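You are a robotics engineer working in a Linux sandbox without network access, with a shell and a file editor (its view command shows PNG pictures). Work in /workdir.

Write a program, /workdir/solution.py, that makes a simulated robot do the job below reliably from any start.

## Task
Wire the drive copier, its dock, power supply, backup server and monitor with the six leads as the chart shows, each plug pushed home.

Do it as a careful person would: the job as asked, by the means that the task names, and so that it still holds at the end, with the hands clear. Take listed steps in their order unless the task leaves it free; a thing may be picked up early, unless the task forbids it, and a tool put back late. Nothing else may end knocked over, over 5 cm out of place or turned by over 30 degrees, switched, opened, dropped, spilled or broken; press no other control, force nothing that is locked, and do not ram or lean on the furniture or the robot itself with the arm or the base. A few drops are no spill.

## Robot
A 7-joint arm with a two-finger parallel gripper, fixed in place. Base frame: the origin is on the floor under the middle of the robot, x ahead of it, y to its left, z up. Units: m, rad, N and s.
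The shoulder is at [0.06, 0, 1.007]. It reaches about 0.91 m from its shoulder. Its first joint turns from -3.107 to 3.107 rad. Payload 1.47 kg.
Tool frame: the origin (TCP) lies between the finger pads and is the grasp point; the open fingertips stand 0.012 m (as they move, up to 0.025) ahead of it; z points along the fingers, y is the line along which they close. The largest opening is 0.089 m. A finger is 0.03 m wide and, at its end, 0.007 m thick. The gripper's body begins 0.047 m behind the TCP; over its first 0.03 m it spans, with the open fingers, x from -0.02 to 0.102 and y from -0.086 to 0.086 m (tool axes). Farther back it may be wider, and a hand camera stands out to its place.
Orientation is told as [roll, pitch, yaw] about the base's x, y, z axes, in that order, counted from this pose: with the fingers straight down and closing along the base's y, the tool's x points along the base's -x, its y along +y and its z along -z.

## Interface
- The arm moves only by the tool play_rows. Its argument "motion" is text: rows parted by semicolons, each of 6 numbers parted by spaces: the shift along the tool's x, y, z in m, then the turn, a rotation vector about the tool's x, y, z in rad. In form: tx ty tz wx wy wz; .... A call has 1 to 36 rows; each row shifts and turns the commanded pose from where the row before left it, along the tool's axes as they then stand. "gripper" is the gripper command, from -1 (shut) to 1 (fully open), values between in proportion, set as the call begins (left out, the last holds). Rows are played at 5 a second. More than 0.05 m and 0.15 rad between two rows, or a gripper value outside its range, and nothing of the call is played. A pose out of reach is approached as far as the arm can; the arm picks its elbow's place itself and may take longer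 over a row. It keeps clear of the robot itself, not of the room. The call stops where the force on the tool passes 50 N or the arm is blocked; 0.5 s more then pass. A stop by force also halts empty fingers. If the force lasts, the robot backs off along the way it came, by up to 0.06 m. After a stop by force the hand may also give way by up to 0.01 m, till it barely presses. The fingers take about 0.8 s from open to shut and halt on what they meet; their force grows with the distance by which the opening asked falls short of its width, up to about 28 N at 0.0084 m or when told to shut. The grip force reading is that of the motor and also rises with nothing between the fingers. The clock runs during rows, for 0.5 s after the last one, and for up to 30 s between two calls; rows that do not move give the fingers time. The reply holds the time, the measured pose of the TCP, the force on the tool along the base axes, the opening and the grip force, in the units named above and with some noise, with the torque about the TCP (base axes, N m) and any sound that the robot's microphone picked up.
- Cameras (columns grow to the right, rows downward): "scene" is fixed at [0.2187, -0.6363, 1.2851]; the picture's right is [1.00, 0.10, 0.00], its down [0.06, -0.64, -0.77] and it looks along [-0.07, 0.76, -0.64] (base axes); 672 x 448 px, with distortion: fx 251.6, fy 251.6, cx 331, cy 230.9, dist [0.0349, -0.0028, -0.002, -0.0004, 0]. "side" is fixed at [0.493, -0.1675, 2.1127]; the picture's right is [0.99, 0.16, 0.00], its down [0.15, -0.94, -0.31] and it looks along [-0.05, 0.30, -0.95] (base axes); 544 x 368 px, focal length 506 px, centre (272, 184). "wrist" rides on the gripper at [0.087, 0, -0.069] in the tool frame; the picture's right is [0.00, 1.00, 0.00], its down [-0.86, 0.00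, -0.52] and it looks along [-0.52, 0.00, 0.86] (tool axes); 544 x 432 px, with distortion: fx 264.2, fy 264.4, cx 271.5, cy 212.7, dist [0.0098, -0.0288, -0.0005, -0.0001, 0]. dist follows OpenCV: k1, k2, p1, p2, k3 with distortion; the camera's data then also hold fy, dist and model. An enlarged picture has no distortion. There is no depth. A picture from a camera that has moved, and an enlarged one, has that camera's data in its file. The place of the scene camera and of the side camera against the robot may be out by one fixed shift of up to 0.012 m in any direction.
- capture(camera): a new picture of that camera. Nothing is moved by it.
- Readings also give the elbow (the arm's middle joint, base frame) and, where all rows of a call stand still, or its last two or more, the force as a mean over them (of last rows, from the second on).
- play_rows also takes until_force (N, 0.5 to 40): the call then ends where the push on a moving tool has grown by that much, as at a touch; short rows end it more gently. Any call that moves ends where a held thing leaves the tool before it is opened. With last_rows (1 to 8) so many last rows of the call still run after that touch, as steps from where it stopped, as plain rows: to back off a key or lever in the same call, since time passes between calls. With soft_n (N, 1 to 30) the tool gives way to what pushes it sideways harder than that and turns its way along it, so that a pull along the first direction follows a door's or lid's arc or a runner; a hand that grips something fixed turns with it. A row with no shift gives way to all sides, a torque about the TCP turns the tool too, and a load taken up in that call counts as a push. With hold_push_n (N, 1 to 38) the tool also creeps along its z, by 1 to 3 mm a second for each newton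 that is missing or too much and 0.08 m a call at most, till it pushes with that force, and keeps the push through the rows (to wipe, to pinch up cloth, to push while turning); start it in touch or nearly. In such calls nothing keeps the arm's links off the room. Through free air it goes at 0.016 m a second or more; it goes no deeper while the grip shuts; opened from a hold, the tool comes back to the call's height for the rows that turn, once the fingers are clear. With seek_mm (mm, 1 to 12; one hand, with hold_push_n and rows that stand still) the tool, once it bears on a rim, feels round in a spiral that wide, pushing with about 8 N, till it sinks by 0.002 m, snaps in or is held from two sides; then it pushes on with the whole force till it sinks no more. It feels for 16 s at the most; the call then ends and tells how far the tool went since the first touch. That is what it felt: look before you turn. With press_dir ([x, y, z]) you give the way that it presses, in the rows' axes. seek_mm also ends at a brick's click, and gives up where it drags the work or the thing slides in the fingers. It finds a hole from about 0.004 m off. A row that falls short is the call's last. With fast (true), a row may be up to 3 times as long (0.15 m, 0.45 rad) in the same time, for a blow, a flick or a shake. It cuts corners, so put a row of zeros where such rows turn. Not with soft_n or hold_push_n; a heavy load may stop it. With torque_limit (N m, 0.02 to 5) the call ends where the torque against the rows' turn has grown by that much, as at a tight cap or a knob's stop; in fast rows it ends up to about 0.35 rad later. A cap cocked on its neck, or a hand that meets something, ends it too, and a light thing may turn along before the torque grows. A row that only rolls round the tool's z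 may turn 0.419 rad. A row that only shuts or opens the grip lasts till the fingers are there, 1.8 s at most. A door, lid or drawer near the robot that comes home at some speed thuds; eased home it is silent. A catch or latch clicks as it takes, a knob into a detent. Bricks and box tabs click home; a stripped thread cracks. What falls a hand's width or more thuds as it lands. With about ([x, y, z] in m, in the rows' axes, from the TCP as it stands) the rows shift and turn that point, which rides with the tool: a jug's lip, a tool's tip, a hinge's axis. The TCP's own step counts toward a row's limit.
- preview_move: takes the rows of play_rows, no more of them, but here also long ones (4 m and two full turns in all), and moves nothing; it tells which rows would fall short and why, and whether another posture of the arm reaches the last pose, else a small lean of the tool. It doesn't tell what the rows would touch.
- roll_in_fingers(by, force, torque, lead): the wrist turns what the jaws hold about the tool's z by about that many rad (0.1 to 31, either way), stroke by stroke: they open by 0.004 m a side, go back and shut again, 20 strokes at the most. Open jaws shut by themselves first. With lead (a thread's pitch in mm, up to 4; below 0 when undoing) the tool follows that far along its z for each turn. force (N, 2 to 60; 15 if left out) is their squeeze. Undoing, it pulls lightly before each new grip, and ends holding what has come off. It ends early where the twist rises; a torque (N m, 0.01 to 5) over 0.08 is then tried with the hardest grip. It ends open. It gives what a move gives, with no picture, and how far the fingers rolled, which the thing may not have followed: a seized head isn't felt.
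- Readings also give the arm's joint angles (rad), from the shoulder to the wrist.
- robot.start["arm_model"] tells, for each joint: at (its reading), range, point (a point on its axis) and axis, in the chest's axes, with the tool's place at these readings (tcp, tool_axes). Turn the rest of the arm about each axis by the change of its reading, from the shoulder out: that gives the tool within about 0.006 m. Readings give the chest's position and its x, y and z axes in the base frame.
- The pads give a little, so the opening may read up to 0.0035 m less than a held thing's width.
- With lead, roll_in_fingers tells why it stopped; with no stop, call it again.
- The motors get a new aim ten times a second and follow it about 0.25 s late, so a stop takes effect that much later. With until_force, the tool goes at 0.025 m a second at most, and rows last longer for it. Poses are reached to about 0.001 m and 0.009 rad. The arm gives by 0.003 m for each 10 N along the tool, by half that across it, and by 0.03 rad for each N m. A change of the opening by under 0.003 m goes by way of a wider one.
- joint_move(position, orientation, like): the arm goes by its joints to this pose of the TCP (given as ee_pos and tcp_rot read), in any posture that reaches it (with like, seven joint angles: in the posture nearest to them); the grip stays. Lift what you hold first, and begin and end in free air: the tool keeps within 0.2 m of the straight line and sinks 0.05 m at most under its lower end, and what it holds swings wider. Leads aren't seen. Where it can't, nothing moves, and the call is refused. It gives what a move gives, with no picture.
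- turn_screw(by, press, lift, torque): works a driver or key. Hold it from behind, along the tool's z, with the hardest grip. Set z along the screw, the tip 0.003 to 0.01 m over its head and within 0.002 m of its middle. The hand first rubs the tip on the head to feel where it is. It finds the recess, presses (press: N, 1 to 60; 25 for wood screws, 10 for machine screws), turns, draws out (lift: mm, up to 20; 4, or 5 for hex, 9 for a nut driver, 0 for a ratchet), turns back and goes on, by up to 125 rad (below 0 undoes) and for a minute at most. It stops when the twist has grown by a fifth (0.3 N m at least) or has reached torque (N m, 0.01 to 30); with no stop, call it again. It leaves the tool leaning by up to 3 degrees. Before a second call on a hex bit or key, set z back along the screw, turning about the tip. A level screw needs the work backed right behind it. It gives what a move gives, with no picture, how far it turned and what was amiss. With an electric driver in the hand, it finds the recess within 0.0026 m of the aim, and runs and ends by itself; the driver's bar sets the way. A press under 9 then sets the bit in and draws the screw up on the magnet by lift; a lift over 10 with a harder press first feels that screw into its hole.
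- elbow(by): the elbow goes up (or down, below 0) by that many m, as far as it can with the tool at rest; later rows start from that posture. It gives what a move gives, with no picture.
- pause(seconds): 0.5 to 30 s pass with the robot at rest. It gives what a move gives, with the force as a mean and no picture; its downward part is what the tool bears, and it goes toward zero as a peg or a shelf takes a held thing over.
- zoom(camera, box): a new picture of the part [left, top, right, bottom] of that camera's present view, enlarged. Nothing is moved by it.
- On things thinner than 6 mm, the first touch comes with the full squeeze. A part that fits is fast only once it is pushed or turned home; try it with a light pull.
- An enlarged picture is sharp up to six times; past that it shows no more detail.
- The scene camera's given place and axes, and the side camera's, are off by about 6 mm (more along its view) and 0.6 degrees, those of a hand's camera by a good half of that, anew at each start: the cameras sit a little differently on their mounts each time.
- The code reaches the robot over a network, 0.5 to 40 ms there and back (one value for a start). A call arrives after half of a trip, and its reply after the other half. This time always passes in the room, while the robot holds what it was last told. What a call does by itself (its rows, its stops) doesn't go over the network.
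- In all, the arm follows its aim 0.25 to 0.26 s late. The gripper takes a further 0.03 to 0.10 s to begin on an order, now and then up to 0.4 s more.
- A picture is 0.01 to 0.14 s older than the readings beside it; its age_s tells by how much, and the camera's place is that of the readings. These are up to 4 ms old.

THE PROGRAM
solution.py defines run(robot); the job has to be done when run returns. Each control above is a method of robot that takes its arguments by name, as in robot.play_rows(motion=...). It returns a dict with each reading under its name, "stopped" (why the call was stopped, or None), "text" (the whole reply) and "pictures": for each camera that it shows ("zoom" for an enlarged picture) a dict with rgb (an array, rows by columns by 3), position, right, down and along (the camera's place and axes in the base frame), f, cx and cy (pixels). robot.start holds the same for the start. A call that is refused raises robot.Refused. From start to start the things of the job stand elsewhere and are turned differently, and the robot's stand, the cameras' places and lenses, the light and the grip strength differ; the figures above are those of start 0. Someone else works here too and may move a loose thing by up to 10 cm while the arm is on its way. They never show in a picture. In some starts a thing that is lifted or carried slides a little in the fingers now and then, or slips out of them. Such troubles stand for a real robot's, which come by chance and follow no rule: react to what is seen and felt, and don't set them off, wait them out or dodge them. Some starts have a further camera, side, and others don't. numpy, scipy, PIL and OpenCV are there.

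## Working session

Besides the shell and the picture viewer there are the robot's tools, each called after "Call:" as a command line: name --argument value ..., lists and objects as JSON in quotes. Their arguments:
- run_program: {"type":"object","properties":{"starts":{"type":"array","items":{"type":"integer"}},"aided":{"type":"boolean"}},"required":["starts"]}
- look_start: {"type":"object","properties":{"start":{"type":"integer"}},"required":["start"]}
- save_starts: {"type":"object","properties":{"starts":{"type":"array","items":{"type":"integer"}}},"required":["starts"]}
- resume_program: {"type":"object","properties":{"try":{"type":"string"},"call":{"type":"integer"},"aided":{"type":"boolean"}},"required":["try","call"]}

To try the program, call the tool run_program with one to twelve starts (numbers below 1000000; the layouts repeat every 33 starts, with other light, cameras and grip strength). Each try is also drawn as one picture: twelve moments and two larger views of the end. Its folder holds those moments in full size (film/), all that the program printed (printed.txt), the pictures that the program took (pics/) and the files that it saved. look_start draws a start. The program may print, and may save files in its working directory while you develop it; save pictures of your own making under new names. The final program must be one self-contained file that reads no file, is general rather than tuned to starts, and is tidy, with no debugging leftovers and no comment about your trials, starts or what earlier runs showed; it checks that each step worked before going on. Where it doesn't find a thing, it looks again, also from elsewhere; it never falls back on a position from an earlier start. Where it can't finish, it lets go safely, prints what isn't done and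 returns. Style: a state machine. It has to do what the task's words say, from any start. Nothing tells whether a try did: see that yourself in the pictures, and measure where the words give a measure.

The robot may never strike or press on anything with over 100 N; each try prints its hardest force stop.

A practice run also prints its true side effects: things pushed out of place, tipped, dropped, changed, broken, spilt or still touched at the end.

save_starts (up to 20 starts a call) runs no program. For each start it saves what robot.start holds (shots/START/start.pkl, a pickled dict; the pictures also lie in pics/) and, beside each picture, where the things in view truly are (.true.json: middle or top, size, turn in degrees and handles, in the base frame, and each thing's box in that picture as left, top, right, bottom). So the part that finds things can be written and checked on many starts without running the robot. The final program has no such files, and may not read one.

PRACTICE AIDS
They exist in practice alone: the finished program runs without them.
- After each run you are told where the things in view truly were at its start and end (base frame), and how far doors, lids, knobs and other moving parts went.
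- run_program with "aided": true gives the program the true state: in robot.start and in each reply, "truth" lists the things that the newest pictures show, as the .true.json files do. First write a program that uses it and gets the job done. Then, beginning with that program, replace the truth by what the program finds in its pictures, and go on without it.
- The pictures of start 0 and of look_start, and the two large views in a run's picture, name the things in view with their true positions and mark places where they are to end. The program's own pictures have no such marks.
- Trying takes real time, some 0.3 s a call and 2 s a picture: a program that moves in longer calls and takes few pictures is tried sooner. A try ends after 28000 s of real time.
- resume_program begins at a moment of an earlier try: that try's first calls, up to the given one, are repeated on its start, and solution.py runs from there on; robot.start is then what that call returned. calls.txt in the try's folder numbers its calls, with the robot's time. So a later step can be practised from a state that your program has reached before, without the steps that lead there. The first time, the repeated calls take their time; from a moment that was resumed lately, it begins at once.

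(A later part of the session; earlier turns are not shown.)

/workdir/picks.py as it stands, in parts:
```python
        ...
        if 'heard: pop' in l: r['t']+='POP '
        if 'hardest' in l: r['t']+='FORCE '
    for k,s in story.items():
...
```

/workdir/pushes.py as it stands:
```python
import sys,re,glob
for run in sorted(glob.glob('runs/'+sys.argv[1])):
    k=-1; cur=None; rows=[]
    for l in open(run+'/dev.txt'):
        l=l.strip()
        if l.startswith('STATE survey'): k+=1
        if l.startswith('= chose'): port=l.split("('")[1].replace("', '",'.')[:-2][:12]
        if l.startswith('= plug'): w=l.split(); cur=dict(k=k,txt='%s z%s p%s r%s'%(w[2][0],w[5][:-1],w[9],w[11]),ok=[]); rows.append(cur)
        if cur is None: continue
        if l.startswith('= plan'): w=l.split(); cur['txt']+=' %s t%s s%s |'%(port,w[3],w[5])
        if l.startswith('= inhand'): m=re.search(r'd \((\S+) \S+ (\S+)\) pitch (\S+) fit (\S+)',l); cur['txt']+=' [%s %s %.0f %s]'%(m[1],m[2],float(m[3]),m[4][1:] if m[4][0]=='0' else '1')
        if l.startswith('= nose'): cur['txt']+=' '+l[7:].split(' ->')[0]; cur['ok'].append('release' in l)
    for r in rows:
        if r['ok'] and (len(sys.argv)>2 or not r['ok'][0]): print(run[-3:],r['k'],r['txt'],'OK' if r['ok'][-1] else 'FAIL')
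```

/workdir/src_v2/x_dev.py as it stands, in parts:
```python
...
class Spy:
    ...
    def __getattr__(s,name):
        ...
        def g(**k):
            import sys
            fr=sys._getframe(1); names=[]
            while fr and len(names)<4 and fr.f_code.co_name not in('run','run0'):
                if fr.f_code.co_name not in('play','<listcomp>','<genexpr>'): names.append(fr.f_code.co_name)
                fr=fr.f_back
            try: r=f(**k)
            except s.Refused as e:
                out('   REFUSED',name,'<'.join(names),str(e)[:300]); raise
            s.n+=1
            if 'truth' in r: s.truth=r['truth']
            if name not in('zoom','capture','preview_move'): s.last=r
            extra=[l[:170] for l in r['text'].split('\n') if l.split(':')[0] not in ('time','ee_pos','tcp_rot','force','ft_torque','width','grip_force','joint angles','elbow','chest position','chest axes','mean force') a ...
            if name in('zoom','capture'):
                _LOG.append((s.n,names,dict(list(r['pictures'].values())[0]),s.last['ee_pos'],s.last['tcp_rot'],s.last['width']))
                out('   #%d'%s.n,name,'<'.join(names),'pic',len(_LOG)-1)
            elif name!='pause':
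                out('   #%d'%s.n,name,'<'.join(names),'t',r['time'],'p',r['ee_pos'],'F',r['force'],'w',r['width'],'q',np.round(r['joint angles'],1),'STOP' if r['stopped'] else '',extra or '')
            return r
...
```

```bash
cd /workdir && grep -h -B0 -E "force on the tool|passe|5[0-9] N" runs/020_*/dev.txt | cut -c1-330; echo; python3 picks.py '020_*'
```

```text
   #593 joint_move joint_move<swing_to<swing<grasp t 1025.7 p [0.6356, 0.1623, 0.8319] F [-0.4, 0.9, 0.4] w 0.0222 q [ 0.3  0.4 -0.1  2.  -1.8 -0.   0.2] STOP ['stops so far: 1, the hardest at 53 N', 'stopped: the force on the tool passed its limit at 53 N (the readings are from after the stop); the commanded pose is now the mea
   #594 play_rows move<rise<swing_to<swing t 1027.1 p [0.6343, 0.1597, 0.9196] F [0.7, -0.7, -0.3] w 0.023 q [ 0.1  0.2  0.1  2.2 -0.9  0.1 -0.6]  ['stops so far: 1, the hardest at 53 N']
   #595 joint_move joint_move<swing_to<swing<grasp t 1029.0 p [0.4668, 0.1347, 1.0236] F [0.0, 0.2, 0.6] w 0.023 q [ 0.3 -0.2  0.   2.1  0.   1.2 -0. ]  ['stops so far: 1, the hardest at 53 N']
   #596 joint_move joint_move<swing_to<swing<grasp t 1034.2 p [0.3462, 0.1218, 0.8303] F [-0.2, 0.1, 1.0] w 0.023 q [ 0.5  0.9 -0.3  1.6 -2.9 -1.5 -0. ]  ['stops so far: 1, the hardest at 53 N']
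   #597 play_rows move<grasp t 1035.7 p [0.3458, 0.121, 0.7939] F [-0.6, 0.3, 0.3] w 0.023 q [ 0.5  0.9 -0.3  1.6 -2.9 -1.5 -0.1]  ['stops so far: 1, the hardest at 53 N']
   #598 play_rows move<grasp t 1038.1 p [0.3464, 0.1219, 0.7697] F [0.3, -0.7, -0.2] w 0.023 q [ 0.5  1.  -0.3  1.5 -2.9 -1.4 -0.1]  ['stops so far: 1, the hardest at 53 N']
   #599 play_rows grasp t 1040.0 p [0.3464, 0.1219, 0.7698] F [-0.2, -0.8, -0.3] w 0.012 q [ 0.5  1.  -0.3  1.5 -2.9 -1.4 -0.1]  ['stops so far: 1, the hardest at 53 N']
--
   #600 play_rows move<goes<carry t 1041.4 p [0.3478, 0.1232, 0.7854] F [0.5, 0.2, 0.1] w 0.012 q [ 0.5  1.  -0.2  1.6 -2.9 -1.4 -0. ]  ['stops so far: 1, the hardest at 53 N']
   #601 play_rows move<goes<carry t 1043.7 p [0.3468, 0.1218, 0.8258] F [-0.4, 0.1, -0.4] w 0.012 q [ 0.5  0.9 -0.2  1.6 -2.9 -1.5 -0. ]  ['stops so far: 1, the hardest at 53 N']
   #602 play_rows move<goes<carry t 1051.8 p [0.3563, 0.3043, 0.8202] F [-0.1, -0.2, -0.7] w 0.012 q [ 0.7  0.3  0.1  2.9  0.  -0.9 -0. ]  ['stops so far: 1, the hardest at 53 N']
--
   #603 play_rows move<goes<align t 1054.7 p [0.3891, 0.3359, 0.7963] F [-0.5, -0.7, 0.0] w 0.012 q [ 0.7  0.5  0.1  2.7  0.  -0.9 -0. ]  ['stops so far: 1, the hardest at 53 N']
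--
   #606 play_rows move<goes<align t 1057.2 p [0.4022, 0.3489, 0.796] F [-0.7, 0.0, -1.2] w 0.012 q [ 0.7  0.5  0.1  2.7  0.  -0.9 -0. ]  ['stops so far: 1, the hardest at 53 N']
--
   #607 play_rows press<push t 1061.1 p [0.4117, 0.3598, 0.7973] F [-1.1, -0.8, 0.9] w 0.012 q [ 0.8  0.4  0.1  2.6  0.1 -0.7 -0.1] STOP ['the tool went since the first touch: [0.0047, 0.0058, 0.002]', 'heard: snap', 'stops so far: 1, the hardest at 53 N', 'stopped in row 3: it sank and bears again, or is held from two sides; th
--
   #608 play_rows open<release t 1062.2 p [0.4117, 0.3598, 0.7973] F [-0.6, 0.6, -0.7] w 0.02 q [ 0.8  0.4  0.1  2.6  0.1 -0.7 -0.1]  ['stops so far: 1, the hardest at 53 N']
   #609 play_rows move<release t 1063.9 p [0.386, 0.3304, 0.8558] F [1.5, 0.1, -0.3] w 0.02 q [ 0.7  0.1  0.1  2.8  0.1 -0.6 -0. ]  ['stops so far: 1, the hardest at 53 N']
--
   #610 play_rows move<rise<swing_to<swing t 1064.9 p [0.3838, 0.3313, 0.9193] F [0.6, -1.1, -0.5] w 0.02 q [ 0.7 -0.2  0.1  2.8  0.1 -0.3 -0.1]  ['stops so far: 1, the hardest at 53 N']
   #611 joint_move joint_move<swing_to<swing<perch t 1067.4 p [0.2258, 0.2881, 1.0899] F [0.0, 0.7, 0.0] w 0.02 q [ 0.9 -0.7  0.2  2.4  0.   1.2  0.2]  ['stops so far: 1, the hardest at 53 N']
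--
   #615 joint_move joint_move<swing_to<swing<perch t 1071.7 p [0.5867, -0.0721, 1.0897] F [-0.6, -0.2, -0.1] w 0.02 q [ 0.   0.1 -0.3  1.7  0.3  1.3 -1.1]  ['stops so far: 1, the hardest at 53 N']
--
   #619 joint_move joint_move<swing_to<swing<perch t 1076.5 p [0.6061, 0.0486, 0.8807] F [-0.5, 0.2, -0.2] w 0.02 q [-0.   0.3  0.1  2.   0.2  0.7 -0.9]  ['stops so far: 1, the hardest at 53 N']
--
   #622 joint_move joint_move<swing_to<swing<perch t 1079.7 p [0.5432, -0.0148, 0.8722] F [0.2, 0.4, 0.4] w 0.02 q [ 0.   0.1 -0.3  2.4  1.3  0.7 -2.1]  ['stops so far: 1, the hardest at 53 N']
--
   #625 play_rows open<grasp t 1083.2 p [0.5434, -0.0146, 0.8722] F [-1.0, 0.7, -0.3] w 0.02 q [ 0.   0.1 -0.2  2.4  1.3  0.7 -2.1]  ['stops so far: 1, the hardest at 53 N']
   #626 play_rows move<rise<swing_to<swing t 1084.1 p [0.5441, -0.0162, 0.9191] F [1.4, -0.9, -0.2] w 0.02 q [ 0.  -0.1 -0.3  2.4  1.2  0.7 -1.9]  ['stops so far: 1, the hardest at 53 N']
   #627 joint_move joint_move<swing_to<swing<grasp t 1088.6 p [0.6436, 0.0932, 0.9199] F [-0.2, -0.2, 0.0] w 0.02 q [ 0.7  0.2 -0.5  2.1 -0.8  0.4  1.4]  ['stops so far: 1, the hardest at 53 N']
   #628 joint_move joint_move<swing_to<swing<grasp t 1089.7 p [0.6435, 0.0931, 0.8307] F [-0.4, -0.6, -0.6] w 0.02 q [ 0.8  0.5 -0.6  2.1 -0.9  0.2  1.6]  ['stops so far: 1, the hardest at 53 N']
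   #629 play_rows move<grasp t 1091.2 p [0.6424, 0.0928, 0.7955] F [0.2, -0.3, 0.9] w 0.02 q [ 0.8  0.6 -0.7  2.1 -1.   0.2  1.7]  ['stops so far: 1, the hardest at 53 N']
   #630 play_rows move<grasp t 1093.8 p [0.6442, 0.0942, 0.7713] F [-0.1, 0.5, -0.3] w 0.02 q [ 0.8  0.7 -0.7  2.1 -1.   0.1  1.8]  ['stops so far: 1, the hardest at 53 N']
   #631 play_rows grasp t 1095.7 p [0.6441, 0.094, 0.7712] F [0.1, -0.3, -0.4] w 0.0152 q [ 0.8  0.7 -0.7  2.1 -1.   0.1  1.8]  ['stops so far: 1, the hardest at 53 N']
--
   #632 play_rows move<goes<carry t 1097.1 p [0.6438, 0.0938, 0.7857] F [-0.1, -0.5, -0.2] w 0.0152 q [ 0.8  0.6 -0.7  2.1 -1.   0.1  1.7]  ['stops so far: 1, the hardest at 53 N']
   #633 play_rows move<goes<carry t 1099.9 p [0.6196, 0.0696, 0.8223] F [-0.2, -0.1, -1.0] w 0.0152 q [ 0.8  0.4 -0.7  2.2 -1.   0.2  1.7]  ['stops so far: 1, the hardest at 53 N']
   #634 play_rows move<goes<carry t 1103.7 p [0.6443, -0.0065, 0.8255] F [-0.1, -0.5, -0.6] w 0.0152 q [ 0.6  0.9 -0.6  1.4 -0.2  1.3  2.1]  ['stops so far: 1, the hardest at 53 N']
--
   #635 play_rows move<goes<lay_down t 1106.1 p [0.6435, -0.002, 0.783] F [-0.1, -0.3, -0.3] w 0.0152 q [ 0.6  1.  -0.6  1.4 -0.2  1.2  2.1]  ['stops so far: 1, the hardest at 53 N']
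   #636 play_rows move<lay_down t 1107.8 p [0.6447, -0.0042, 0.7713] F [1.0, -0.4, -0.2] w 0.0152 q [ 0.6  1.  -0.6  1.4 -0.2  1.2  2.1]  ['stops so far: 1, the hardest at 53 N']
   #637 play_rows open<let_go<lay_down t 1109.0 p [0.6447, -0.0042, 0.7714] F [0.1, -0.1, 0.5] w 0.0233 q [ 0.6  1.  -0.6  1.4 -0.2  1.2  2.1]  ['stops so far: 1, the hardest at 53 N']
   #638 play_rows move<let_go<lay_down t 1110.5 p [0.6436, -0.0045, 0.8412] F [-0.2, 0.1, 0.1] w 0.0233 q [ 0.6  0.9 -0.6  1.4 -0.2  1.3  2.1]  ['stops so far: 1, the hardest at 53 N']
--
   #639 play_rows move<rise<swing_to<swing t 1112.2 p [0.6435, -0.0032, 0.9201] F [-0.7, 0.7, -0.1] w 0.0233 q [ 0.6  0.8 -0.6  1.3 -0.2  1.4  2. ]  ['stops so far: 1, the hardest at 53 N']
   #640 joint_move joint_move<swing_to<swing<perch t 1117.2 p [0.5869, -0.0726, 1.0893] F [0.6, 0.5, 0.1] w 0.0233 q [ 0.   0.1 -0.3  1.7  0.2  1.3 -1.1]  ['stops so far: 1, the hardest at 53 N']
--
   #644 joint_move joint_move<swing_to<swing<perch t 1120.5 p [0.2264, 0.2883, 1.0898] F [0.5, 0.4, 0.2] w 0.0233 q [ 0.4 -0.8  0.4  2.4  0.3  1.3 -0. ]  ['stops so far: 1, the hardest at 53 N']
--
   #648 joint_move joint_move<swing_to<swing<perch t 1127.1 p [0.6709, 0.0087, 0.92] F [-0.4, 0.5, -0.3] w 0.0233 q [-0.1  0.7  0.   1.2  0.1  1.4 -2.5]  ['stops so far: 1, the hardest at 53 N']
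   #649 joint_move joint_move<swing_to<swing<perch t 1127.9 p [0.671, 0.0086, 0.8816] F [0.5, 0.1, 0.4] w 0.0233 q [-0.1  0.7  0.   1.3  0.1  1.3 -2.5]  ['stops so far: 1, the hardest at 53 N']
--
   #652 joint_move joint_move<swing_to<swing<perch t 1131.3 p [0.519, -0.0594, 0.8709] F [-0.2, 0.6, 0.6] w 0.0233 q [-0.   0.  -0.3  2.4  1.3  0.8 -2.2]  ['stops so far: 1, the hardest at 53 N']
--
   #655 play_rows open<grasp t 1136.1 p [0.5192, -0.0591, 0.871] F [0.7, 1.0, 0.2] w 0.0149 q [-0.   0.  -0.3  2.4  1.3  0.8 -2.2]  ['stops so far: 1, the hardest at 53 N']
   #656 joint_move joint_move<swing_to<swing<grasp t 1138.1 p [0.6605, 0.0129, 0.8296] F [0.0, -0.2, -0.5] w 0.0151 q [-0.1  0.7  0.1  1.4  0.1  1.2 -2.4]  ['stops so far: 1, the hardest at 53 N']
   #657 play_rows move<grasp t 1139.6 p [0.6611, 0.0116, 0.7949] F [-0.3, -0.4, -0.4] w 0.0151 q [-0.1  0.8  0.1  1.4  0.1  1.2 -2.4]  ['stops so far: 1, the hardest at 53 N']
   #658 play_rows move<grasp t 1142.4 p [0.6618, 0.014, 0.7681] F [-1.8, -1.2, 2.6] w 0.0146 q [-0.1  0.8  0.1  1.4  0.1  1.1 -2.4]  ['stops so far: 1, the hardest at 53 N']
   #659 play_rows grasp t 1144.5 p [0.6615, 0.0148, 0.768] F [0.2, 0.0, 0.5] w 0.0033 q [-0.1  0.8  0.1  1.4  0.1  1.1 -2.4]  ['stops so far: 1, the hardest at 53 N']
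--
   #660 play_rows move<pull_cable t 1146.1 p [0.6597, 0.0139, 0.783] F [0.6, 0.2, -0.1] w 0.0033 q [-0.1  0.8  0.1  1.4  0.1  1.1 -2.4]  ['stops so far: 1, the hardest at 53 N']
   #661 play_rows move<pull_cable t 1151.3 p [0.6638, -0.0908, 0.7819] F [2.9, 1.9, -0.2] w 0.0033 q [-0.3  0.9  0.1  1.3  0.1  1.2 -2.6] STOP ['stops so far: 1, the hardest at 53 N']
   #662 play_rows move<pull_cable t 1152.8 p [0.6637, -0.0901, 0.7705] F [3.0, 2.2, 0.4] w 0.0033 q [-0.3  0.9  0.1  1.3  0.1  1.2 -2.6]  ['stops so far: 1, the hardest at 53 N']
   #663 play_rows open<let_go<pull_cable t 1154.8 p [0.6648, -0.0895, 0.771] F [1.7, 1.4, 0.1] w 0.015 q [-0.3  0.9  0.1  1.3  0.1  1.2 -2.6]  ['stops so far: 1, the hardest at 53 N']
   #664 play_rows move<let_go<pull_cable t 1156.3 p [0.6639, -0.0877, 0.8383] F [3.4, 2.6, -1.6] w 0.0156 q [-0.3  0.8  0.1  1.2  0.1  1.3 -2.6]  ['stops so far: 1, the hardest at 53 N']
--
   #665 joint_move joint_move<swing_to<swing<perch t 1158.8 p [0.5871, -0.0725, 1.0899] F [0.2, 0.0, 0.2] w 0.0152 q [-0.2  0.1  0.   1.7  0.2  1.3 -1.1]  ['stops so far: 1, the hardest at 53 N']
--
   #669 joint_move joint_move<swing_to<swing<perch t 1162.2 p [0.2264, 0.2885, 1.0896] F [-0.5, -0.1, -0.1] w 0.0152 q [ 0.4 -0.8  0.4  2.4  0.3  1.3 -0. ]  ['stops so far: 1, the hardest at 53 N']
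--
   #673 joint_move joint_move<swing_to<swing<perch t 1167.9 p [0.258, 0.3286, 0.882] F [-0.3, 0.5, 0.3] w 0.0152 q [ 0.8 -0.1  0.1  2.4  0.3  0.9 -2.2]  ['stops so far: 1, the hardest at 53 N']
--
   #676 joint_move joint_move<swing_to<swing<perch t 1170.5 p [0.3452, 0.3089, 0.8731] F [0.1, -0.4, -0.3] w 0.0152 q [ 0.4  0.4  0.2  1.9  0.5  1.5 -2.5]  ['stops so far: 1, the hardest at 53 N']
--
   #679 joint_move joint_move<swing_to<swing<perch t 1175.2 p [0.2263, 0.2884, 1.0896] F [0.5, 0.0, 0.6] w 0.0152 q [ 0.4 -0.8  0.5  2.4  0.3  1.3 -0.1]  ['stops so far: 1, the hardest at 53 N']
--
   #683 joint_move joint_move<swing_to<swing<perch t 1179.2 p [0.587, -0.0705, 1.0904] F [-0.2, 0.3, -0.2] w 0.0152 q [-0.2  0.1 -0.1  1.7  0.2  1.3 -1.1]  ['stops so far: 1, the hardest at 53 N']
--
   #687 joint_move joint_move<swing_to<swing<perch t 1184.5 p [0.2573, 0.3288, 0.9203] F [0.0, -0.4, 0.8] w 0.0152 q [ 0.8 -0.2  0.1  2.4  0.2  1.1 -2.1]  ['stops so far: 1, the hardest at 53 N']
   #688 joint_move joint_move<swing_to<swing<perch t 1186.1 p [0.2564, 0.3286, 0.8829] F [-0.2, 0.6, 1.4] w 0.0152 q [ 0.8 -0.1  0.1  2.4  0.3  0.9 -2.1]  ['stops so far: 1, the hardest at 53 N']
--
   #691 joint_move joint_move<swing_to<swing<perch t 1188.6 p [0.3432, 0.3088, 0.8733] F [-0.1, 0.6, 0.0] w 0.0152 q [ 0.4  0.4  0.2  1.9  0.5  1.5 -2.5]  ['stops so far: 1, the hardest at 53 N']
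--
   #694 play_rows open<grasp t 1191.4 p [0.3432, 0.3086, 0.8731] F [-0.6, -0.2, 0.5] w 0.0152 q [ 0.4  0.4  0.2  1.9  0.5  1.5 -2.5]  ['stops so far: 1, the hardest at 53 N']
   #695 play_rows move<rise<swing_to<swing t 1192.4 p [0.3423, 0.3105, 0.9219] F [-0.4, -0.5, -0.3] w 0.0152 q [ 0.4  0.3  0.2  1.9  0.5  1.6 -2.5]  ['stops so far: 1, the hardest at 53 N']
   #696 joint_move joint_move<swing_to<swing<grasp t 1198.0 p [0.2319, 0.3383, 0.9196] F [-0.1, 0.0, -0.6] w 0.0152 q [ 1.5 -0.3 -0.1  2.6 -0.7  0.9  1.8]  ['stops so far: 1, the hardest at 53 N']
   #697 joint_move joint_move<swing_to<swing<grasp t 1199.0 p [0.2321, 0.3386, 0.8304] F [0.3, 0.2, 0.1] w 0.0152 q [ 1.4 -0.1 -0.1  2.6 -0.9  0.7  2.1]  ['stops so far: 1, the hardest at 53 N']
   #698 play_rows move<grasp t 1200.5 p [0.2333, 0.3385, 0.7964] F [0.1, -0.4, 0.5] w 0.0152 q [ 1.4  0.  -0.1  2.6 -1.   0.6  2.2]  ['stops so far: 1, the hardest at 53 N']
   #699 play_rows move<grasp t 1203.4 p [0.2309, 0.3379, 0.7693] F [1.1, -0.4, 1.2] w 0.0152 q [ 1.4  0.1 -0.1  2.6 -1.1  0.5  2.3] STOP ['stops so far: 1, the hardest at 53 N']
   #700 play_rows grasp t 1205.3 p [0.2309, 0.3379, 0.7693] F [0.3, -1.2, -0.2] w 0.0029 q [ 1.4  0.1 -0.1  2.6 -1.1  0.5  2.3]  ['stops so far: 1, the hardest at 53 N']
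--
   #701 play_rows move<pull_cable t 1206.9 p [0.2319, 0.3362, 0.7841] F [0.2, 0.1, -1.0] w 0.0029 q [ 1.4  0.1 -0.1  2.6 -1.1  0.6  2.3]  ['stops so far: 1, the hardest at 53 N']
   #702 play_rows move<pull_cable t 1210.8 p [0.2602, 0.2641, 0.7838] F [0.3, -0.2, -0.2] w 0.0029 q [ 1.2 -0.1 -0.2  2.8 -1.3  0.5  2.3]  ['stops so far: 1, the hardest at 53 N']
   #703 play_rows move<pull_cable t 1212.6 p [0.2606, 0.2648, 0.7713] F [0.1, 0.0, -0.9] w 0.0029 q [ 1.2 -0.  -0.2  2.8 -1.4  0.5  2.3]  ['stops so far: 1, the hardest at 53 N']
   #704 play_rows open<let_go<pull_cable t 1213.7 p [0.2605, 0.2648, 0.7713] F [0.0, 0.1, 0.2] w 0.0149 q [ 1.2 -0.  -0.2  2.8 -1.4  0.5  2.3]  ['stops so far: 1, the hardest at 53 N']
   #705 play_rows move<let_go<pull_cable t 1215.4 p [0.2599, 0.2643, 0.8408] F [0.0, 0.3, 0.2] w 0.0149 q [ 1.3 -0.3 -0.2  2.8 -1.   0.6  2. ]  ['stops so far: 1, the hardest at 53 N']
--
   #706 joint_move joint_move<swing_to<swing<perch t 1217.7 p [0.2263, 0.2888, 1.09] F [0.4, 0.8, -0.3] w 0.0149 q [ 1.5 -0.7 -0.3  2.4 -0.3  1.3  0.6]  ['stops so far: 1, the hardest at 53 N']
--
   #710 joint_move joint_move<swing_to<swing<perch t 1222.4 p [0.5872, -0.0721, 1.0896] F [-0.2, 0.4, 0.5] w 0.0149 q [ 0.3  0.1 -0.5  1.7  0.3  1.3 -1.1]  ['stops so far: 1, the hardest at 53 N']
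--
   #714 joint_move joint_move<swing_to<swing<perch t 1230.0 p [0.1868, 0.2174, 0.9198] F [0.4, -0.1, -0.5] w 0.0149 q [ 2.  -0.7 -0.5  2.7  2.4 -0.8 -2.1]  ['stops so far: 1, the hardest at 53 N']
   #715 joint_move joint_move<swing_to<swing<perch t 1230.9 p [0.1869, 0.217, 0.8705] F [0.5, -0.1, 0.5] w 0.0149 q [ 1.9 -0.5 -0.4  2.8  2.4 -0.6 -2. ]  ['stops so far: 1, the hardest at 53 N']
--
   #718 play_rows move<rise<swing_to<swing t 1233.8 p [0.1894, 0.2194, 0.9214] F [0.4, 0.1, 0.1] w 0.0149 q [ 1.9 -0.7 -0.5  2.7  2.4 -0.8 -2.1]  ['stops so far: 1, the hardest at 53 N']
   #719 joint_move joint_move<swing_to<swing<perch t 1238.4 p [0.2269, 0.2888, 1.0897] F [0.2, -0.3, -0.1] w 0.0149 q [ 0.4 -0.8  0.4  2.4  0.3  1.3 -0. ]  ['stops so far: 1, the hardest at 53 N']
--
   #723 joint_move joint_move<swing_to<swing<perch t 1242.4 p [0.5868, -0.0705, 1.0894] F [0.0, -0.2, -0.3] w 0.0149 q [-0.2  0.1 -0.1  1.7  0.2  1.3 -1.1]  ['stops so far: 1, the hardest at 53 N']
--
   #727 joint_move joint_move<swing_to<swing<perch t 1248.0 p [0.2038, 0.4253, 0.9202] F [-0.1, 0.0, -0.3] w 0.0149 q [ 0.5  0.   0.6  2.2  0.2  1.  -1.9]  ['stops so far: 1, the hardest at 53 N']
< truncated lines 114-1850 >
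...['stops so far: 1, the hardest at 50 N']
--
   #429 joint_move joint_move<swing_to<swing<perch t 699.2 p [0.2288, 0.3942, 0.8793] F [-0.5, -0.9, -0.3] w 0.023 q [ 0.9 -0.   0.2  2.4  0.3  0.8 -1.5]  ['stops so far: 1, the hardest at 50 N']
--
   #432 joint_move joint_move<swing_to<swing<perch t 701.9 p [0.2944, 0.3353, 0.8706] F [0.6, -0.3, -1.1] w 0.023 q [ 0.4  0.1  0.2  2.3  0.8  1.1 -2.4]  ['stops so far: 1, the hardest at 50 N']
--
   #435 play_rows open<grasp t 704.5 p [0.2946, 0.3354, 0.8706] F [0.6, -0.2, 0.9] w 0.0267 q [ 0.4  0.1  0.2  2.3  0.8  1.1 -2.4]  ['stops so far: 1, the hardest at 50 N']
   #436 joint_move joint_move<swing_to<swing<grasp t 705.6 p [0.1954, 0.4244, 0.8308] F [-0.2, 0.2, 0.0] w 0.0267 q [ 0.7  0.2  0.3  2.4  1.   0.8 -2.2]  ['stops so far: 1, the hardest at 50 N']
   #437 play_rows move<grasp t 707.1 p [0.1925, 0.4246, 0.7956] F [-0.8, -1.1, 0.4] w 0.0267 q [ 0.7  0.3  0.4  2.4  1.   0.7 -2.3]  ['stops so far: 1, the hardest at 50 N']
   #438 play_rows move<grasp t 709.6 p [0.1958, 0.4237, 0.7699] F [-0.3, 0.6, -0.9] w 0.0267 q [ 0.7  0.3  0.4  2.4  1.1  0.6 -2.3]  ['stops so far: 1, the hardest at 50 N']
   #439 play_rows grasp t 711.6 p [0.1958, 0.4235, 0.7701] F [-0.8, 1.7, 0.3] w 0.0169 q [ 0.7  0.3  0.4  2.4  1.   0.6 -2.3]  ['stops so far: 1, the hardest at 50 N']
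--
   #440 play_rows move<goes<carry t 712.9 p [0.1961, 0.4228, 0.785] F [0.7, 0.3, -0.5] w 0.0169 q [ 0.7  0.3  0.4  2.4  1.   0.7 -2.3]  ['stops so far: 1, the hardest at 50 N']
   #441 play_rows move<goes<carry t 715.2 p [0.1953, 0.4235, 0.8239] F [-0.7, 0.8, 0.2] w 0.0169 q [ 0.7  0.2  0.4  2.4  1.   0.7 -2.2]  ['stops so far: 1, the hardest at 50 N']
   #442 play_rows move<goes<carry t 729.8 p [0.4909, 0.2437, 0.8262] F [0.4, -0.3, -0.4] w 0.0172 q [ 0.4  0.2  0.1  2.4  2.3  0.2 -2.5]  ['stops so far: 1, the hardest at 50 N']
--
   #443 play_rows move<goes<align t 732.7 p [0.5223, 0.2743, 0.7968] F [0.1, 0.5, -0.1] w 0.0172 q [ 0.5  0.4  0.1  2.2  2.4  0.2 -2.6]  ['stops so far: 1, the hardest at 50 N']
--
   #446 play_rows move<goes<align t 735.2 p [0.5363, 0.2894, 0.796] F [0.5, 0.2, -0.3] w 0.0172 q [ 0.5  0.4  0.1  2.1  2.4  0.2 -2.6]  ['stops so far: 1, the hardest at 50 N']
--
   #447 play_rows press<push t 739.0 p [0.5463, 0.2986, 0.7981] F [-0.8, -1.4, 1.2] w 0.0168 q [ 0.4  0.5  0.2  2.   2.1  0.  -2.3] STOP ['the tool went since the first touch: [0.0057, 0.0059, 0.0023]', 'heard: snap', 'stops so far: 1, the hardest at 50 N', 'stopped in row 3: it sank and bears again, or is held from two sides; t
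--
   #448 play_rows open<release t 740.1 p [0.5463, 0.2986, 0.798] F [-0.9, -0.1, -0.1] w 0.025 q [ 0.4  0.5  0.2  2.   2.1  0.  -2.3]  ['stops so far: 1, the hardest at 50 N']
   #449 play_rows move<release t 741.8 p [0.5174, 0.2708, 0.8572] F [0.7, 0.4, 0.8] w 0.025 q [ 0.2  0.2  0.4  2.3  1.7  0.  -1.9]  ['stops so far: 1, the hardest at 50 N']
--
   #450 play_rows move<rise<swing_to<swing t 742.7 p [0.5168, 0.2695, 0.9204] F [-1.0, -0.3, -0.9] w 0.025 q [ 0.2  0.   0.4  2.4  1.   0.1 -1.2]  ['stops so far: 1, the hardest at 50 N']
   #451 joint_move joint_move<swing_to<swing<perch t 744.8 p [0.5855, -0.0002, 1.0902] F [0.4, -0.2, 0.1] w 0.025 q [-0.1  0.   0.   1.7  0.2  1.2 -0.9]  ['stops so far: 1, the hardest at 50 N']
--
   #455 joint_move joint_move<swing_to<swing<perch t 748.7 p [0.2257, 0.3611, 1.0896] F [-0.2, -0.3, 0.4] w 0.025 q [ 0.5 -0.6  0.5  2.2  0.2  1.2  0.2]  ['stops so far: 1, the hardest at 50 N']
--
   #459 joint_move joint_move<swing_to<swing<perch t 753.6 p [0.1897, 0.3479, 0.88] F [0.1, -0.1, 0.0] w 0.025 q [ 1.  -0.3  0.1  2.6  0.3  0.7 -1.4]  ['stops so far: 1, the hardest at 50 N']
--
   #462 joint_move joint_move<swing_to<swing<perch t 756.4 p [0.2476, 0.281, 0.8701] F [0.2, -0.4, -0.3] w 0.025 q [ 1.  -0.2 -0.5  2.6  0.9  1.  -2.3]  ['stops so far: 1, the hardest at 50 N']
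--
   #465 play_rows open<grasp t 759.4 p [0.2475, 0.2812, 0.8702] F [-0.3, 1.2, 0.0] w 0.0272 q [ 1.  -0.2 -0.5  2.6  0.9  1.  -2.3]  ['stops so far: 1, the hardest at 50 N']
   #466 play_rows move<rise<swing_to<swing t 760.3 p [0.2481, 0.2807, 0.9203] F [-0.3, 0.2, 0.8] w 0.0272 q [ 1.  -0.3 -0.4  2.6  0.7  1.1 -2.2]  ['stops so far: 1, the hardest at 50 N']
   #467 joint_move joint_move<swing_to<swing<grasp t 765.6 p [0.1609, 0.3813, 0.92] F [0.1, 0.4, 0.4] w 0.0272 q [ 0.8  0.2 -0.   2.3 -2.1 -1.   0.8]  ['stops so far: 1, the hardest at 50 N']
   #468 joint_move joint_move<swing_to<swing<grasp t 766.8 p [0.1607, 0.3813, 0.8304] F [-0.4, 0.2, -0.7] w 0.0272 q [ 0.7  0.4  0.   2.3 -1.9 -0.8  0.5]  ['stops so far: 1, the hardest at 50 N']
   #469 play_rows move<grasp t 768.3 p [0.1602, 0.382, 0.7957] F [0.9, -0.6, -1.0] w 0.0272 q [ 0.7  0.5  0.   2.4 -1.8 -0.8  0.3]  ['stops so far: 1, the hardest at 50 N']
   #470 play_rows move<grasp t 770.8 p [0.1616, 0.3813, 0.7688] F [0.7, 0.2, -0.3] w 0.0272 q [ 0.6  0.6  0.1  2.3 -1.8 -0.8  0.3]  ['stops so far: 1, the hardest at 50 N']
   #471 play_rows grasp t 772.9 p [0.1616, 0.3813, 0.7688] F [-0.5, -0.2, 0.2] w 0.0173 q [ 0.6  0.6  0.1  2.3 -1.8 -0.8  0.3]  ['stops so far: 1, the hardest at 50 N']
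--
   #472 play_rows move<goes<carry t 774.2 p [0.1609, 0.3813, 0.7841] F [0.0, 0.8, 0.2] w 0.0173 q [ 0.7  0.6  0.   2.4 -1.8 -0.8  0.3]  ['stops so far: 1, the hardest at 50 N']
   #473 play_rows move<goes<carry t 776.5 p [0.1617, 0.3811, 0.8232] F [-0.2, -0.7, -0.5] w 0.0173 q [ 0.7  0.5  0.   2.3 -1.9 -0.8  0.5]  ['stops so far: 1, the hardest at 50 N']
   #474 play_rows move<goes<carry t 783.0 p [0.2227, 0.5133, 0.8203] F [-1.3, -0.2, -1.0] w 0.0167 q [ 1.6  0.6  0.1  2.3  1.1 -0.8 -0.3]  ['stops so far: 1, the hardest at 50 N']
--
   #475 play_rows move<goes<align t 785.7 p [0.2541, 0.5427, 0.7943] F [-0.3, 0.4, 0.4] w 0.0167 q [ 1.5  0.7  0.   2.2  1.  -0.7 -0.3]  ['stops so far: 1, the hardest at 50 N']
--
   #478 play_rows move<goes<align t 788.2 p [0.2654, 0.5559, 0.793] F [0.0, 0.3, -0.3] w 0.0167 q [ 1.5  0.7  0.   2.1  1.  -0.7 -0.3]  ['stops so far: 1, the hardest at 50 N']
--
   #479 play_rows press<push t 792.0 p [0.2756, 0.5665, 0.7955] F [-0.5, -1.3, 0.9] w 0.0167 q [ 1.5  0.7 -0.   2.   1.1 -0.6 -0.5] STOP ['the tool went since the first touch: [0.0049, 0.0054, 0.0021]', 'heard: snap', 'stops so far: 1, the hardest at 50 N', 'stopped in row 3: it sank and bears again, or is held from two sides; t
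--
   #480 play_rows open<release t 793.1 p [0.2756, 0.5666, 0.7955] F [-0.1, -0.5, 0.6] w 0.0246 q [ 1.5  0.7 -0.   2.   1.1 -0.6 -0.5]  ['stops so far: 1, the hardest at 50 N']
   #481 play_rows move<release t 794.6 p [0.2465, 0.5383, 0.8557] F [0.1, -0.4, 0.4] w 0.0246 q [ 1.6  0.5 -0.1  2.1  1.4 -0.6 -0.7]  ['stops so far: 1, the hardest at 50 N']
--
   #482 play_rows move<rise<swing_to<swing t 795.8 p [0.2465, 0.5387, 0.9195] F [0.5, -0.2, 0.0] w 0.0246 q [ 1.6  0.4 -0.   2.   1.8 -0.6 -1.2]  ['stops so far: 1, the hardest at 50 N']
   #483 joint_move joint_move<swing_to<swing<perch t 798.6 p [0.2374, 0.528, 0.9668] F [0.7, -0.3, 0.2] w 0.0246 q [ 1.5  0.1 -0.2  2.  -0.1  0.8  0.6]  ['stops so far: 1, the hardest at 50 N']
--
   #488 joint_move joint_move<swing_to<swing<perch t 801.9 p [0.3528, 0.4127, 0.9663] F [-0.3, 0.0, -0.2] w 0.0246 q [ 1.3 -0.1 -0.3  2.2 -0.1  0.7  0.2]  ['stops so far: 1, the hardest at 50 N']
--
   #492 joint_move joint_move<swing_to<swing<perch t 804.5 p [0.5052, 0.26, 0.9669] F [-0.2, 0.0, 0.5] w 0.0246 q [ 1.  -0.  -0.5  2.1  0.1  0.8 -0.3]  ['stops so far: 1, the hardest at 50 N']
--
   #499 joint_move joint_move<swing_to<swing<perch t 807.9 p [0.6534, 0.1116, 0.9668] F [-0.3, -0.2, 0.1] w 0.0246 q [ 0.4  0.3 -0.3  1.7  0.3  0.9 -0.8]  ['stops so far: 1, the hardest at 50 N']
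--
   #502 joint_move joint_move<swing_to<swing<perch t 810.5 p [0.7628, 0.0014, 0.9665] F [0.5, 0.1, 0.6] w 0.0246 q [-0.1  0.7  0.1  1.1  0.1  1.2 -0.9]  ['stops so far: 1, the hardest at 50 N']

107 6rT (-216 -73 8)y98 p1 f.92 SIDE t0 c0.6 v 
107 7rT (-168 -81 10)y-14 p-0 f.92 SIDE t0 f c2.0 v 
107 8rT (-148 -97 9)y-18 p-1 f.88 SIDE t0 f c0.6 v 
107 9rT (-192 -120 9)y9 p1 f.93 SIDE t0 c0.8 v 
107 10rx (-179 -103 6)y3 p4 f.78 t45 c0.9 d w 11.4 dz 1.0 
107 11rx (-241 -216 6)y48 p-2 f.93 t45 c0.2 d w 27.0 dz 149.8 
107 15rT (-197 -106 9)y-53 p2 f.85 SIDE t0 c2.0 v 
107 16rBx (-293 -114 10)y-29 p0 f.90 SIDE t0 c0.4 v 
107 21r? FORCE FORCE FORCE FORCE 
107 23r? FORCE FORCE FORCE FORCE 
107 24gBx FORCE FORCE FORCE FORCE FORCE FORCE (-436 -167 5)y121 p-3 f.93 t45 c0.6 d FORCE FORCE FORCE FORCE FORCE FORCE FORCE FORCE FORCE FORCE FORCE FORCE 
107 26yBx FORCE FORCE FORCE FORCE FORCE FORCE (312 -114 6)y130 p0 f.71 t45 f c4.0 v FORCE FORCE FORCE FORCE FORCE FORCE FORCE FORCE FORCE stop w15.6 FORCE FORCE FORCE FORCE FORCE FORCE 
107 27gx FORCE FORCE FORCE FORCE FORCE (-410 -156 9)y70 p2 f.76 t45 c0.3 d FORCE FORCE FORCE FORCE FORCE w 18.9 dz 0.4 FORCE FORCE 
107 31yx FORCE FORCE FORCE FORCE FORCE (392 -72 7)y77 p0 f.85 t38 s12 f c8.5 v FORCE FORCE FORCE FORCE FORCE FORCE w 30.5 dz 11.0 FORCE FORCE 
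107 36yx FORCE FORCE FORCE FORCE FORCE FORCE (269 -115 10)y-49 p-4 f.82 t45 c0.0 d FORCE FORCE FORCE FORCE FORCE w 13.0 dz 0.0 FORCE FORCE 
107 37yT FORCE FORCE FORCE FORCE FORCE FORCE (268 -115 9)y-50 p-1 f.75 SIDE t0 c0.0 v FORCE FORCE FORCE FORCE FORCE FORCE FORCE FORCE FORCE FORCE FORCE FORCE FORCE FORCE FORCE 
107 38yx FORCE FORCE FORCE FORCE FORCE (216 -110 9)y-37 p5 f.86 t45 c0.0 d FORCE FORCE FORCE FORCE FORCE w 13.1 dz 0.3 FORCE FORCE 
107 39yT FORCE FORCE FORCE FORCE FORCE FORCE (218 -111 8)y-37 p-1 f.92 SIDE t0 c0.0 v FORCE FORCE FORCE FORCE FORCE FORCE FORCE FORCE FORCE FORCE FORCE FORCE FORCE FORCE FORCE 
107 40yx FORCE FORCE FORCE FORCE FORCE FORCE (263 -139 9)y-52 p5 f.79 t45 c0.0 d FORCE FORCE FORCE FORCE FORCE w 13.3 dz -0.1 FORCE FORCE 
107 41yT FORCE FORCE FORCE FORCE FORCE FORCE (263 -139 8)y-53 p1 f.93 SIDE t0 c0.0 v FORCE FORCE FORCE FORCE FORCE FORCE FORCE FORCE FORCE FORCE FORCE FORCE FORCE FORCE FORCE 
107 42r? FORCE FORCE FORCE FORCE FORCE FORCE FORCE FORCE 
107 45gx FORCE FORCE FORCE FORCE FORCE (-274 -116 7)y83 p2 f.71 t38 c1.7 d FORCE FORCE FORCE FORCE FORCE w 11.5 dz 0.6 FORCE FORCE 
107 46gT FORCE FORCE FORCE FORCE FORCE (-279 -114 9)y69 p1 f.57 SIDE t0 c1.7 v FORCE FORCE FORCE FORCE FORCE FORCE FORCE FORCE FORCE FORCE FORCE FORCE FORCE FORCE FORCE 
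107 48gT FORCE FORCE FORCE FORCE FORCE FORCE (-299 -196 8)y64 p1 f.91 SIDE t0 c0.5 v FORCE FORCE FORCE FORCE FORCE FORCE FORCE FORCE FORCE FORCE FORCE FORCE FORCE 
107 49gx FORCE FORCE FORCE FORCE FORCE FORCE FORCE (-317 -178 5)y55 p-1 f.70 t45 c0.0 d FORCE FORCE FORCE FORCE FORCE FORCE FORCE w 11.2 dz 0.1 FORCE FORCE 
107 50gT FORCE FORCE FORCE FORCE FORCE FORCE FORCE FORCE (-316 -176 9)y55 p0 f.78 SIDE t0 c0.0 v FORCE FORCE FORCE FORCE FORCE FORCE FORCE FORCE FORCE FORCE FORCE FORCE FORCE FORCE FORCE 
107 51gT FORCE FORCE FORCE FORCE FORCE (-230 -224 9)y87 p0 f.93 SIDE t0 c0.2 v FORCE FORCE FORCE FORCE FORCE FORCE FORCE FORCE FORCE FORCE FORCE FORCE FORCE FORCE FORCE 
107 52gT FORCE FORCE FORCE FORCE FORCE (-268 -202 8)y59 p2 f.91 SIDE t0 c0.0 v FORCE FORCE FORCE FORCE FORCE FORCE FORCE FORCE FORCE FORCE FORCE FORCE FORCE 
107 53gT FORCE FORCE FORCE FORCE FORCE (-260 -242 9)y87 p-0 f.93 SIDE t0 c0.2 v FORCE FORCE FORCE FORCE FORCE FORCE FORCE FORCE FORCE FORCE FORCE FORCE FORCE FORCE FORCE 
107 54gT FORCE FORCE FORCE FORCE FORCE FORCE FORCE FORCE (-266 -198 9)y39 p-4 f.92 SIDE t0 c0.0 v FORCE FORCE FORCE FORCE FORCE FORCE FORCE FORCE FORCE FORCE FORCE FORCE FORCE FORCE FORCE 
107 55gT FORCE FORCE FORCE FORCE FORCE (-282 -238 9)y78 p-0 f.78 SIDE t0 c0.3 v FORCE FORCE FORCE FORCE FORCE FORCE FORCE FORCE FORCE FORCE FORCE FORCE FORCE FORCE FORCE 
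107 56gT FORCE FORCE FORCE FORCE (-280 -194 8)y28 p0 f.91 SIDE t0 c0.2 v FORCE FORCE FORCE FORCE FORCE FORCE FORCE FORCE FORCE FORCE FORCE FORCE FORCE 
107 57rx FORCE FORCE FORCE FORCE FORCE FORCE FORCE FORCE FORCE FORCE FORCE FORCE FORCE (-444 -202 10)y-36 p-3 f.48 SIDE t0 c0.0 v FORCE FORCE FORCE FORCE FORCE FORCE FORCE w 3.3 dz -0.0 FORCE FORCE 
107 58rT FORCE FORCE FORCE FORCE FORCE FORCE FORCE FORCE (-505 -284 8)y172 p3 f.84 SIDE t15 f c2.8 v FORCE FORCE FORCE FORCE FORCE FORCE FORCE FORCE FORCE FORCE FORCE FORCE FORCE FORCE FORCE 
107 60rS? FORCE FORCE FORCE FORCE FORCE FORCE FORCE FORCE FORCE FORCE FORCE FORCE 
107 61rSC FORCE FORCE FORCE FORCE FORCE FORCE t15 f c0.0 p FORCE FORCE FORCE FORCE FORCE FORCE FORCE FORCE FORCE FORCE FORCE 
107 62rSC FORCE FORCE FORCE FORCE FORCE t15 f c0.0 p FORCE FORCE FORCE FORCE FORCE FORCE FORCE FORCE FORCE FORCE FORCE 
107 63rSC FORCE FORCE FORCE FORCE FORCE t15 f c0.0 p FORCE FORCE FORCE FORCE FORCE FORCE FORCE FORCE FORCE FORCE FORCE 
108 13gT (-107 -92 12)y-69 p3 f.84 SIDE t0 c1.5 v 
109 4wBx (-119 -125 5)y-91 p2 f.86 t45 c0.0 d 
109 8wkpBx (-174 -130 9)y-8 p-3 f.78 t45 c0.3 d stop w12.0 
109 9wppppBx (-171 -130 10)y-8 p-5 f.76 t45 c1.6 d 
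109 13px (180 -195 6)y108 p-2 f.85 t30 s-24 c1.9 d w 22.4 dz 2.8 
109 14px (177 -191 6)y99 p-2 f.88 t30 s-24 c3.0 d w 23.4 dz 0.9 
109 18yx (111 -177 8)y60 p-0 f.86 t45 c0.1 d w 12.5 dz 0.6 
109 19yT (132 -141 7)y59 p0 f.94 SIDE t0 c0.5 v 
110 6rkpBx (-320 -184 6)y36 p-7 f.93 t38 s24 c4.7 d FORCE FORCE FORCE FORCE FORCE FORCE FORCE FORCE FORCE FORCE FORCE FORCE 
110 15gkp+ FORCE FORCE FORCE FORCE FORCE (-467 -138 6)y72 p-4 f.93 t45 c1.9 d FORCE FORCE FORCE FORCE FORCE FORCE FORCE FORCE FORCE FORCE FORCE FORCE FORCE FORCE FORCE FORCE 
112 11yx (152 -126 7)y62 p-3 f.78 t53 s24 c7.5 d w 16.9 dz 3.3 
113 4rx (-280 -170 7)y111 p-6 f.93 t15 c5.0 p w 15.1 dz 3.0 
113 6rBx (-207 -177 6)y113 p-3 f.92 t45 c5.0 d 
113 15gT (-423 -181 8)y110 p3 f.93 SIDE t0 c0.9 v 
113 16gT (-349 -198 9)y22 p2 f.81 SIDE t0 c0.5 v 
113 17gx (-330 -181 6)y6 p-1 f.86 t45 c1.7 d w 11.2 dz -0.4 
113 18gT (-333 -183 10)y10 p-0 f.81 SIDE t0 c0.8 v 
113 19gT (-276 -192 9)y22 p1 f.93 SIDE t0 c0.9 v 
113 20gkp+ (-229 -158 6)y38 p-3 f.79 t53 c1.1 d 
114 12yx (138 -129 7)y39 p-1 f.80 SIDE t15 s12 c3.2 v w 15.0 dz -0.4 
114 14yBx (47 -64 8)y39 p-4 f.69 t45 c1.6 d stop w14.7 stop w14.7 
115 2rkpBx (-235 -132 6)y36 p-2 f.93 t60 c2.2 d 
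115 14yBx FORCE FORCE FORCE FORCE FORCE FORCE FORCE (235 -123 8)y97 p0 f.93 t38 c3.0 d FORCE FORCE FORCE FORCE FORCE FORCE FORCE FORCE FORCE FORCE FORCE FORCE FORCE FORCE FORCE FORCE FORCE 
118 1wkp+ (-25 -146 10)y-47 p-1 f.82 t53 c1.6 d 
118 5rBx (-402 -90 6)y105 p-5 f.87 t38 c1.4 d stop w16.6 
118 7rpkpBx (-377 -116 8)y93 p-4 f.82 t38 c1.5 d 
118 15rx (-188 -215 7)y85 p0 f.68 t45 c0.0 d w 18.5 dz -0.3 
118 16rkpppkpBx (-189 -214 8)y88 p-4 f.75 t30 c1.5 d 
118 19rx (-320 -239 7)y95 p-3 f.93 t45 s-24 c1.9 d w 18.8 dz 0.5 
118 21r? 
118 23r? 
118 25rT (-137 -270 9)y-176 p1 f.92 SIDE t0 c1.6 v 
118 26rT (-83 -242 10)y-45 p-2 f.88 SIDE t0 c0.1 v 
118 27rT (-75 -201 10)y-32 p-1 f.89 SIDE t0 c1.0 v 
118 28rT (-50 -160 12)y-6 p-6 f.83 SIDE t0 c1.3 v 
118 29rT (-8 -147 9)y-3 p1 f.89 SIDE t0 c1.6 v 
```

```bash
cd /workdir && sed -i "s/'chest axes','mean force')/'chest axes','mean force','stops so far')/" src/x_dev.py && for f in runs/020_*/dev.txt; do sed -i -E "s/'stops so far: [0-9]+, the hardest at [0-9]+ N',? ?//; s/ \[\]$//" $f; done; sed -i "s/if 'hardest' in l/if 'passed its limit' in l/" picks.py; grep -B2 "passed its limit" runs/020_*/dev.txt | cut -c10-230
```

```text
start107/dev.txt-   #591 play_rows open<grasp t 1020.2 p [0.4802, 0.139, 0.8714] F [-0.9, 0.1, -0.9] w 0.0221 q [ 0.   0.7  0.3  1.4 -0.   1.8 -2.9]  
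start107/dev.txt-   #592 play_rows move<rise<swing_to<swing t 1021.2 p [0.4812, 0.1382, 0.9196] F [0.3, 0.5, -0.8] w 0.0221 q [ 0.   0.7  0.4  1.3 -0.   1.9 -2.9]  
start107/dev.txt:   #593 joint_move joint_move<swing_to<swing<grasp t 1025.7 p [0.6356, 0.1623, 0.8319] F [-0.4, 0.9, 0.4] w 0.0222 q [ 0.3  0.4 -0.1  2.  -1.8 -0.   0.2] STOP ['stopped: the force on the tool passed its l

start110/dev.txt-   #250 play_rows move<grasp t 427.8 p [0.1394, 0.396, 0.7953] F [-1.0, -0.6, 0.1] w 0.037 q [ 1.1  0.   0.3  2.6  2.1  0.3 -2.4]  
start110/dev.txt-   #251 play_rows move<grasp t 430.3 p [0.1396, 0.3973, 0.771] F [-0.3, 0.2, -0.1] w 0.037 q [ 1.1  0.1  0.3  2.6  2.2  0.3 -2.6]  
start110/dev.txt:   #252 play_rows grasp t 431.2 p [0.1401, 0.3973, 0.7721] F [-0.8, 0.8, 1.8] w 0.0168 q [ 1.1  0.1  0.3  2.6  2.2  0.3 -2.6] STOP ['stopped in row 1: the force on the tool passed its limit at 50 N (the r

start110/dev.txt-   #371 play_rows open<grasp t 637.9 p [0.4903, 0.1198, 0.8702] F [0.2, 0.0, 0.8] w 0.0222 q [-0.   0.6  0.1  1.6  0.3  1.7 -2.7] 
start110/dev.txt-   #372 play_rows move<rise<swing_to<swing t 638.9 p [0.49, 0.1203, 0.9204] F [-0.2, 1.2, 0.0] w 0.0222 q [-0.   0.5  0.1  1.5  0.3  1.8 -2.7] 
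start110/dev.txt:   #373 joint_move joint_move<swing_to<swing<grasp t 643.3 p [0.5951, 0.1915, 0.8371] F [-0.3, 0.1, 0.5] w 0.0222 q [-0.6  0.5  0.9  2.2 -1.5  0.2  0.8] STOP ['stopped: the force on the tool passed its li

start115/dev.txt-   #359 play_rows open<grasp t 613.1 p [0.4488, 0.2366, 0.892] F [0.6, 0.7, 0.2] w 0.0219 q [ 0.1  0.6  0.6  1.5 -0.2  1.7 -2.8]  
start115/dev.txt-   #360 play_rows move<rise<swing_to<swing t 613.9 p [0.4494, 0.2354, 0.92] F [-0.2, 0.8, 0.4] w 0.0219 q [ 0.   0.6  0.6  1.5 -0.2  1.8 -2.8]  
start115/dev.txt:   #361 joint_move joint_move<swing_to<swing<grasp t 618.1 p [0.5393, 0.3141, 0.8283] F [0.1, 0.2, 0.4] w 0.0253 q [-0.4  0.8  0.7  1.9 -2.1 -0.3 -0.6] STOP ['stopped: the force on the tool passed its lim

start116/dev.txt-   #285 play_rows open<grasp t 470.5 p [0.453, 0.2019, 0.8709] F [0.6, -0.1, -0.8] w 0.0222 q [ 0.2  0.6  0.1  1.5  0.2  1.7 -2.8]  
start116/dev.txt-   #286 play_rows move<rise<swing_to<swing t 471.4 p [0.4533, 0.2016, 0.9192] F [-1.2, 0.3, -0.6] w 0.0222 q [ 0.2  0.6  0.1  1.5  0.2  1.8 -2.8]  
start116/dev.txt:   #287 joint_move joint_move<swing_to<swing<grasp t 475.1 p [0.5412, 0.3163, 0.8273] F [-5.9, -1.7, 7.9] w 0.024 q [ 0.1  0.5  0.2  2.1 -1.6 -0.4 -1.3] STOP ['heard: pop', 'stopped: the force on the tool
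```

```bash
cd /workdir && python3 pushes.py '020_*' | cut -c1-260; grep -h "rock from" runs/020_*/dev.txt | tr '\n' ';'; grep -c "heard: pop" runs/020_*/dev.txt | tr '\n' ' '
```

```text
109 8 w z8.8 p-3 r-1 dock.POWER t45 s0 | [-0.3 3.9 -3 .59] (-0.4 -7.2 2.3) FAIL
109 9 w z9.9 p-5 r1 dock.POWER t45 s0 | [-6.7 7.5 4 .60] (-5.6 -29.1 4.0) [4.5 -3.5 3 .78] (4.2 -24.3 3.1) [0.0 -1.1 2 .74] (-7.7 -22.9 -1.4) [0.0 -1.6 2 .74] (-6.9 -23.4 4.2) FAIL
110 6 r z6.4 p-7 r-0 copier.SOURC t38 s24 | [11.4 5.3 2 .72] (-0.4 15.7 -3.7) FAIL
115 2 r z6.3 p-2 r1 dock.OLD t60 s0 | [1.7 -4.4 10 .95] (0.8 -2.3 -1.4) FAIL
118 7 r z7.5 p-4 r-0 copier.SOURC t38 s0 | [2.2 1.8 0 .78] (13.4 -23.8 3.4) [-0.4 1.7 -1 .78] (-0.7 -3.0 4.7) FAIL
118 16 r z7.6 p-4 r-2 dock.OLD t30 s0 | [2.1 3.2 1 .70] (13.2 -8.7 3.0) [-1.1 2.5 1 .71] (8.1 -21.7 -10.1) [0.2 0.5 -1 .71] (4.5 -20.1 1.8) [0.3 -3.5 -6 .76] (-2.0 -1.6 21.4) FAIL
  = rock from 5.3 False;  = rock from -9.2 False;  = rock from -2.0 True;  = rock from 2.5 True;  = rock from 1.0 False;  = rock from 1.8 True;  = rock from 3.9 False;  = rock from 3.1 False;  = rock from 2.1 False;runs/020_start107/dev.txt:0 runs/020_start108/dev.txt:0 runs/020_start109/dev.txt:0 runs/020_start110/dev.txt:0 runs/020_start111/dev.txt:1 runs/020_start112/dev.txt:0 runs/020_start113/dev.txt:0 runs/020_start114/dev.txt:0 runs/020_start115/dev.txt:0 runs/020_start116/dev.txt:1 runs/020_start117/dev.txt:0 runs/020_start118/dev.txt:0 
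```

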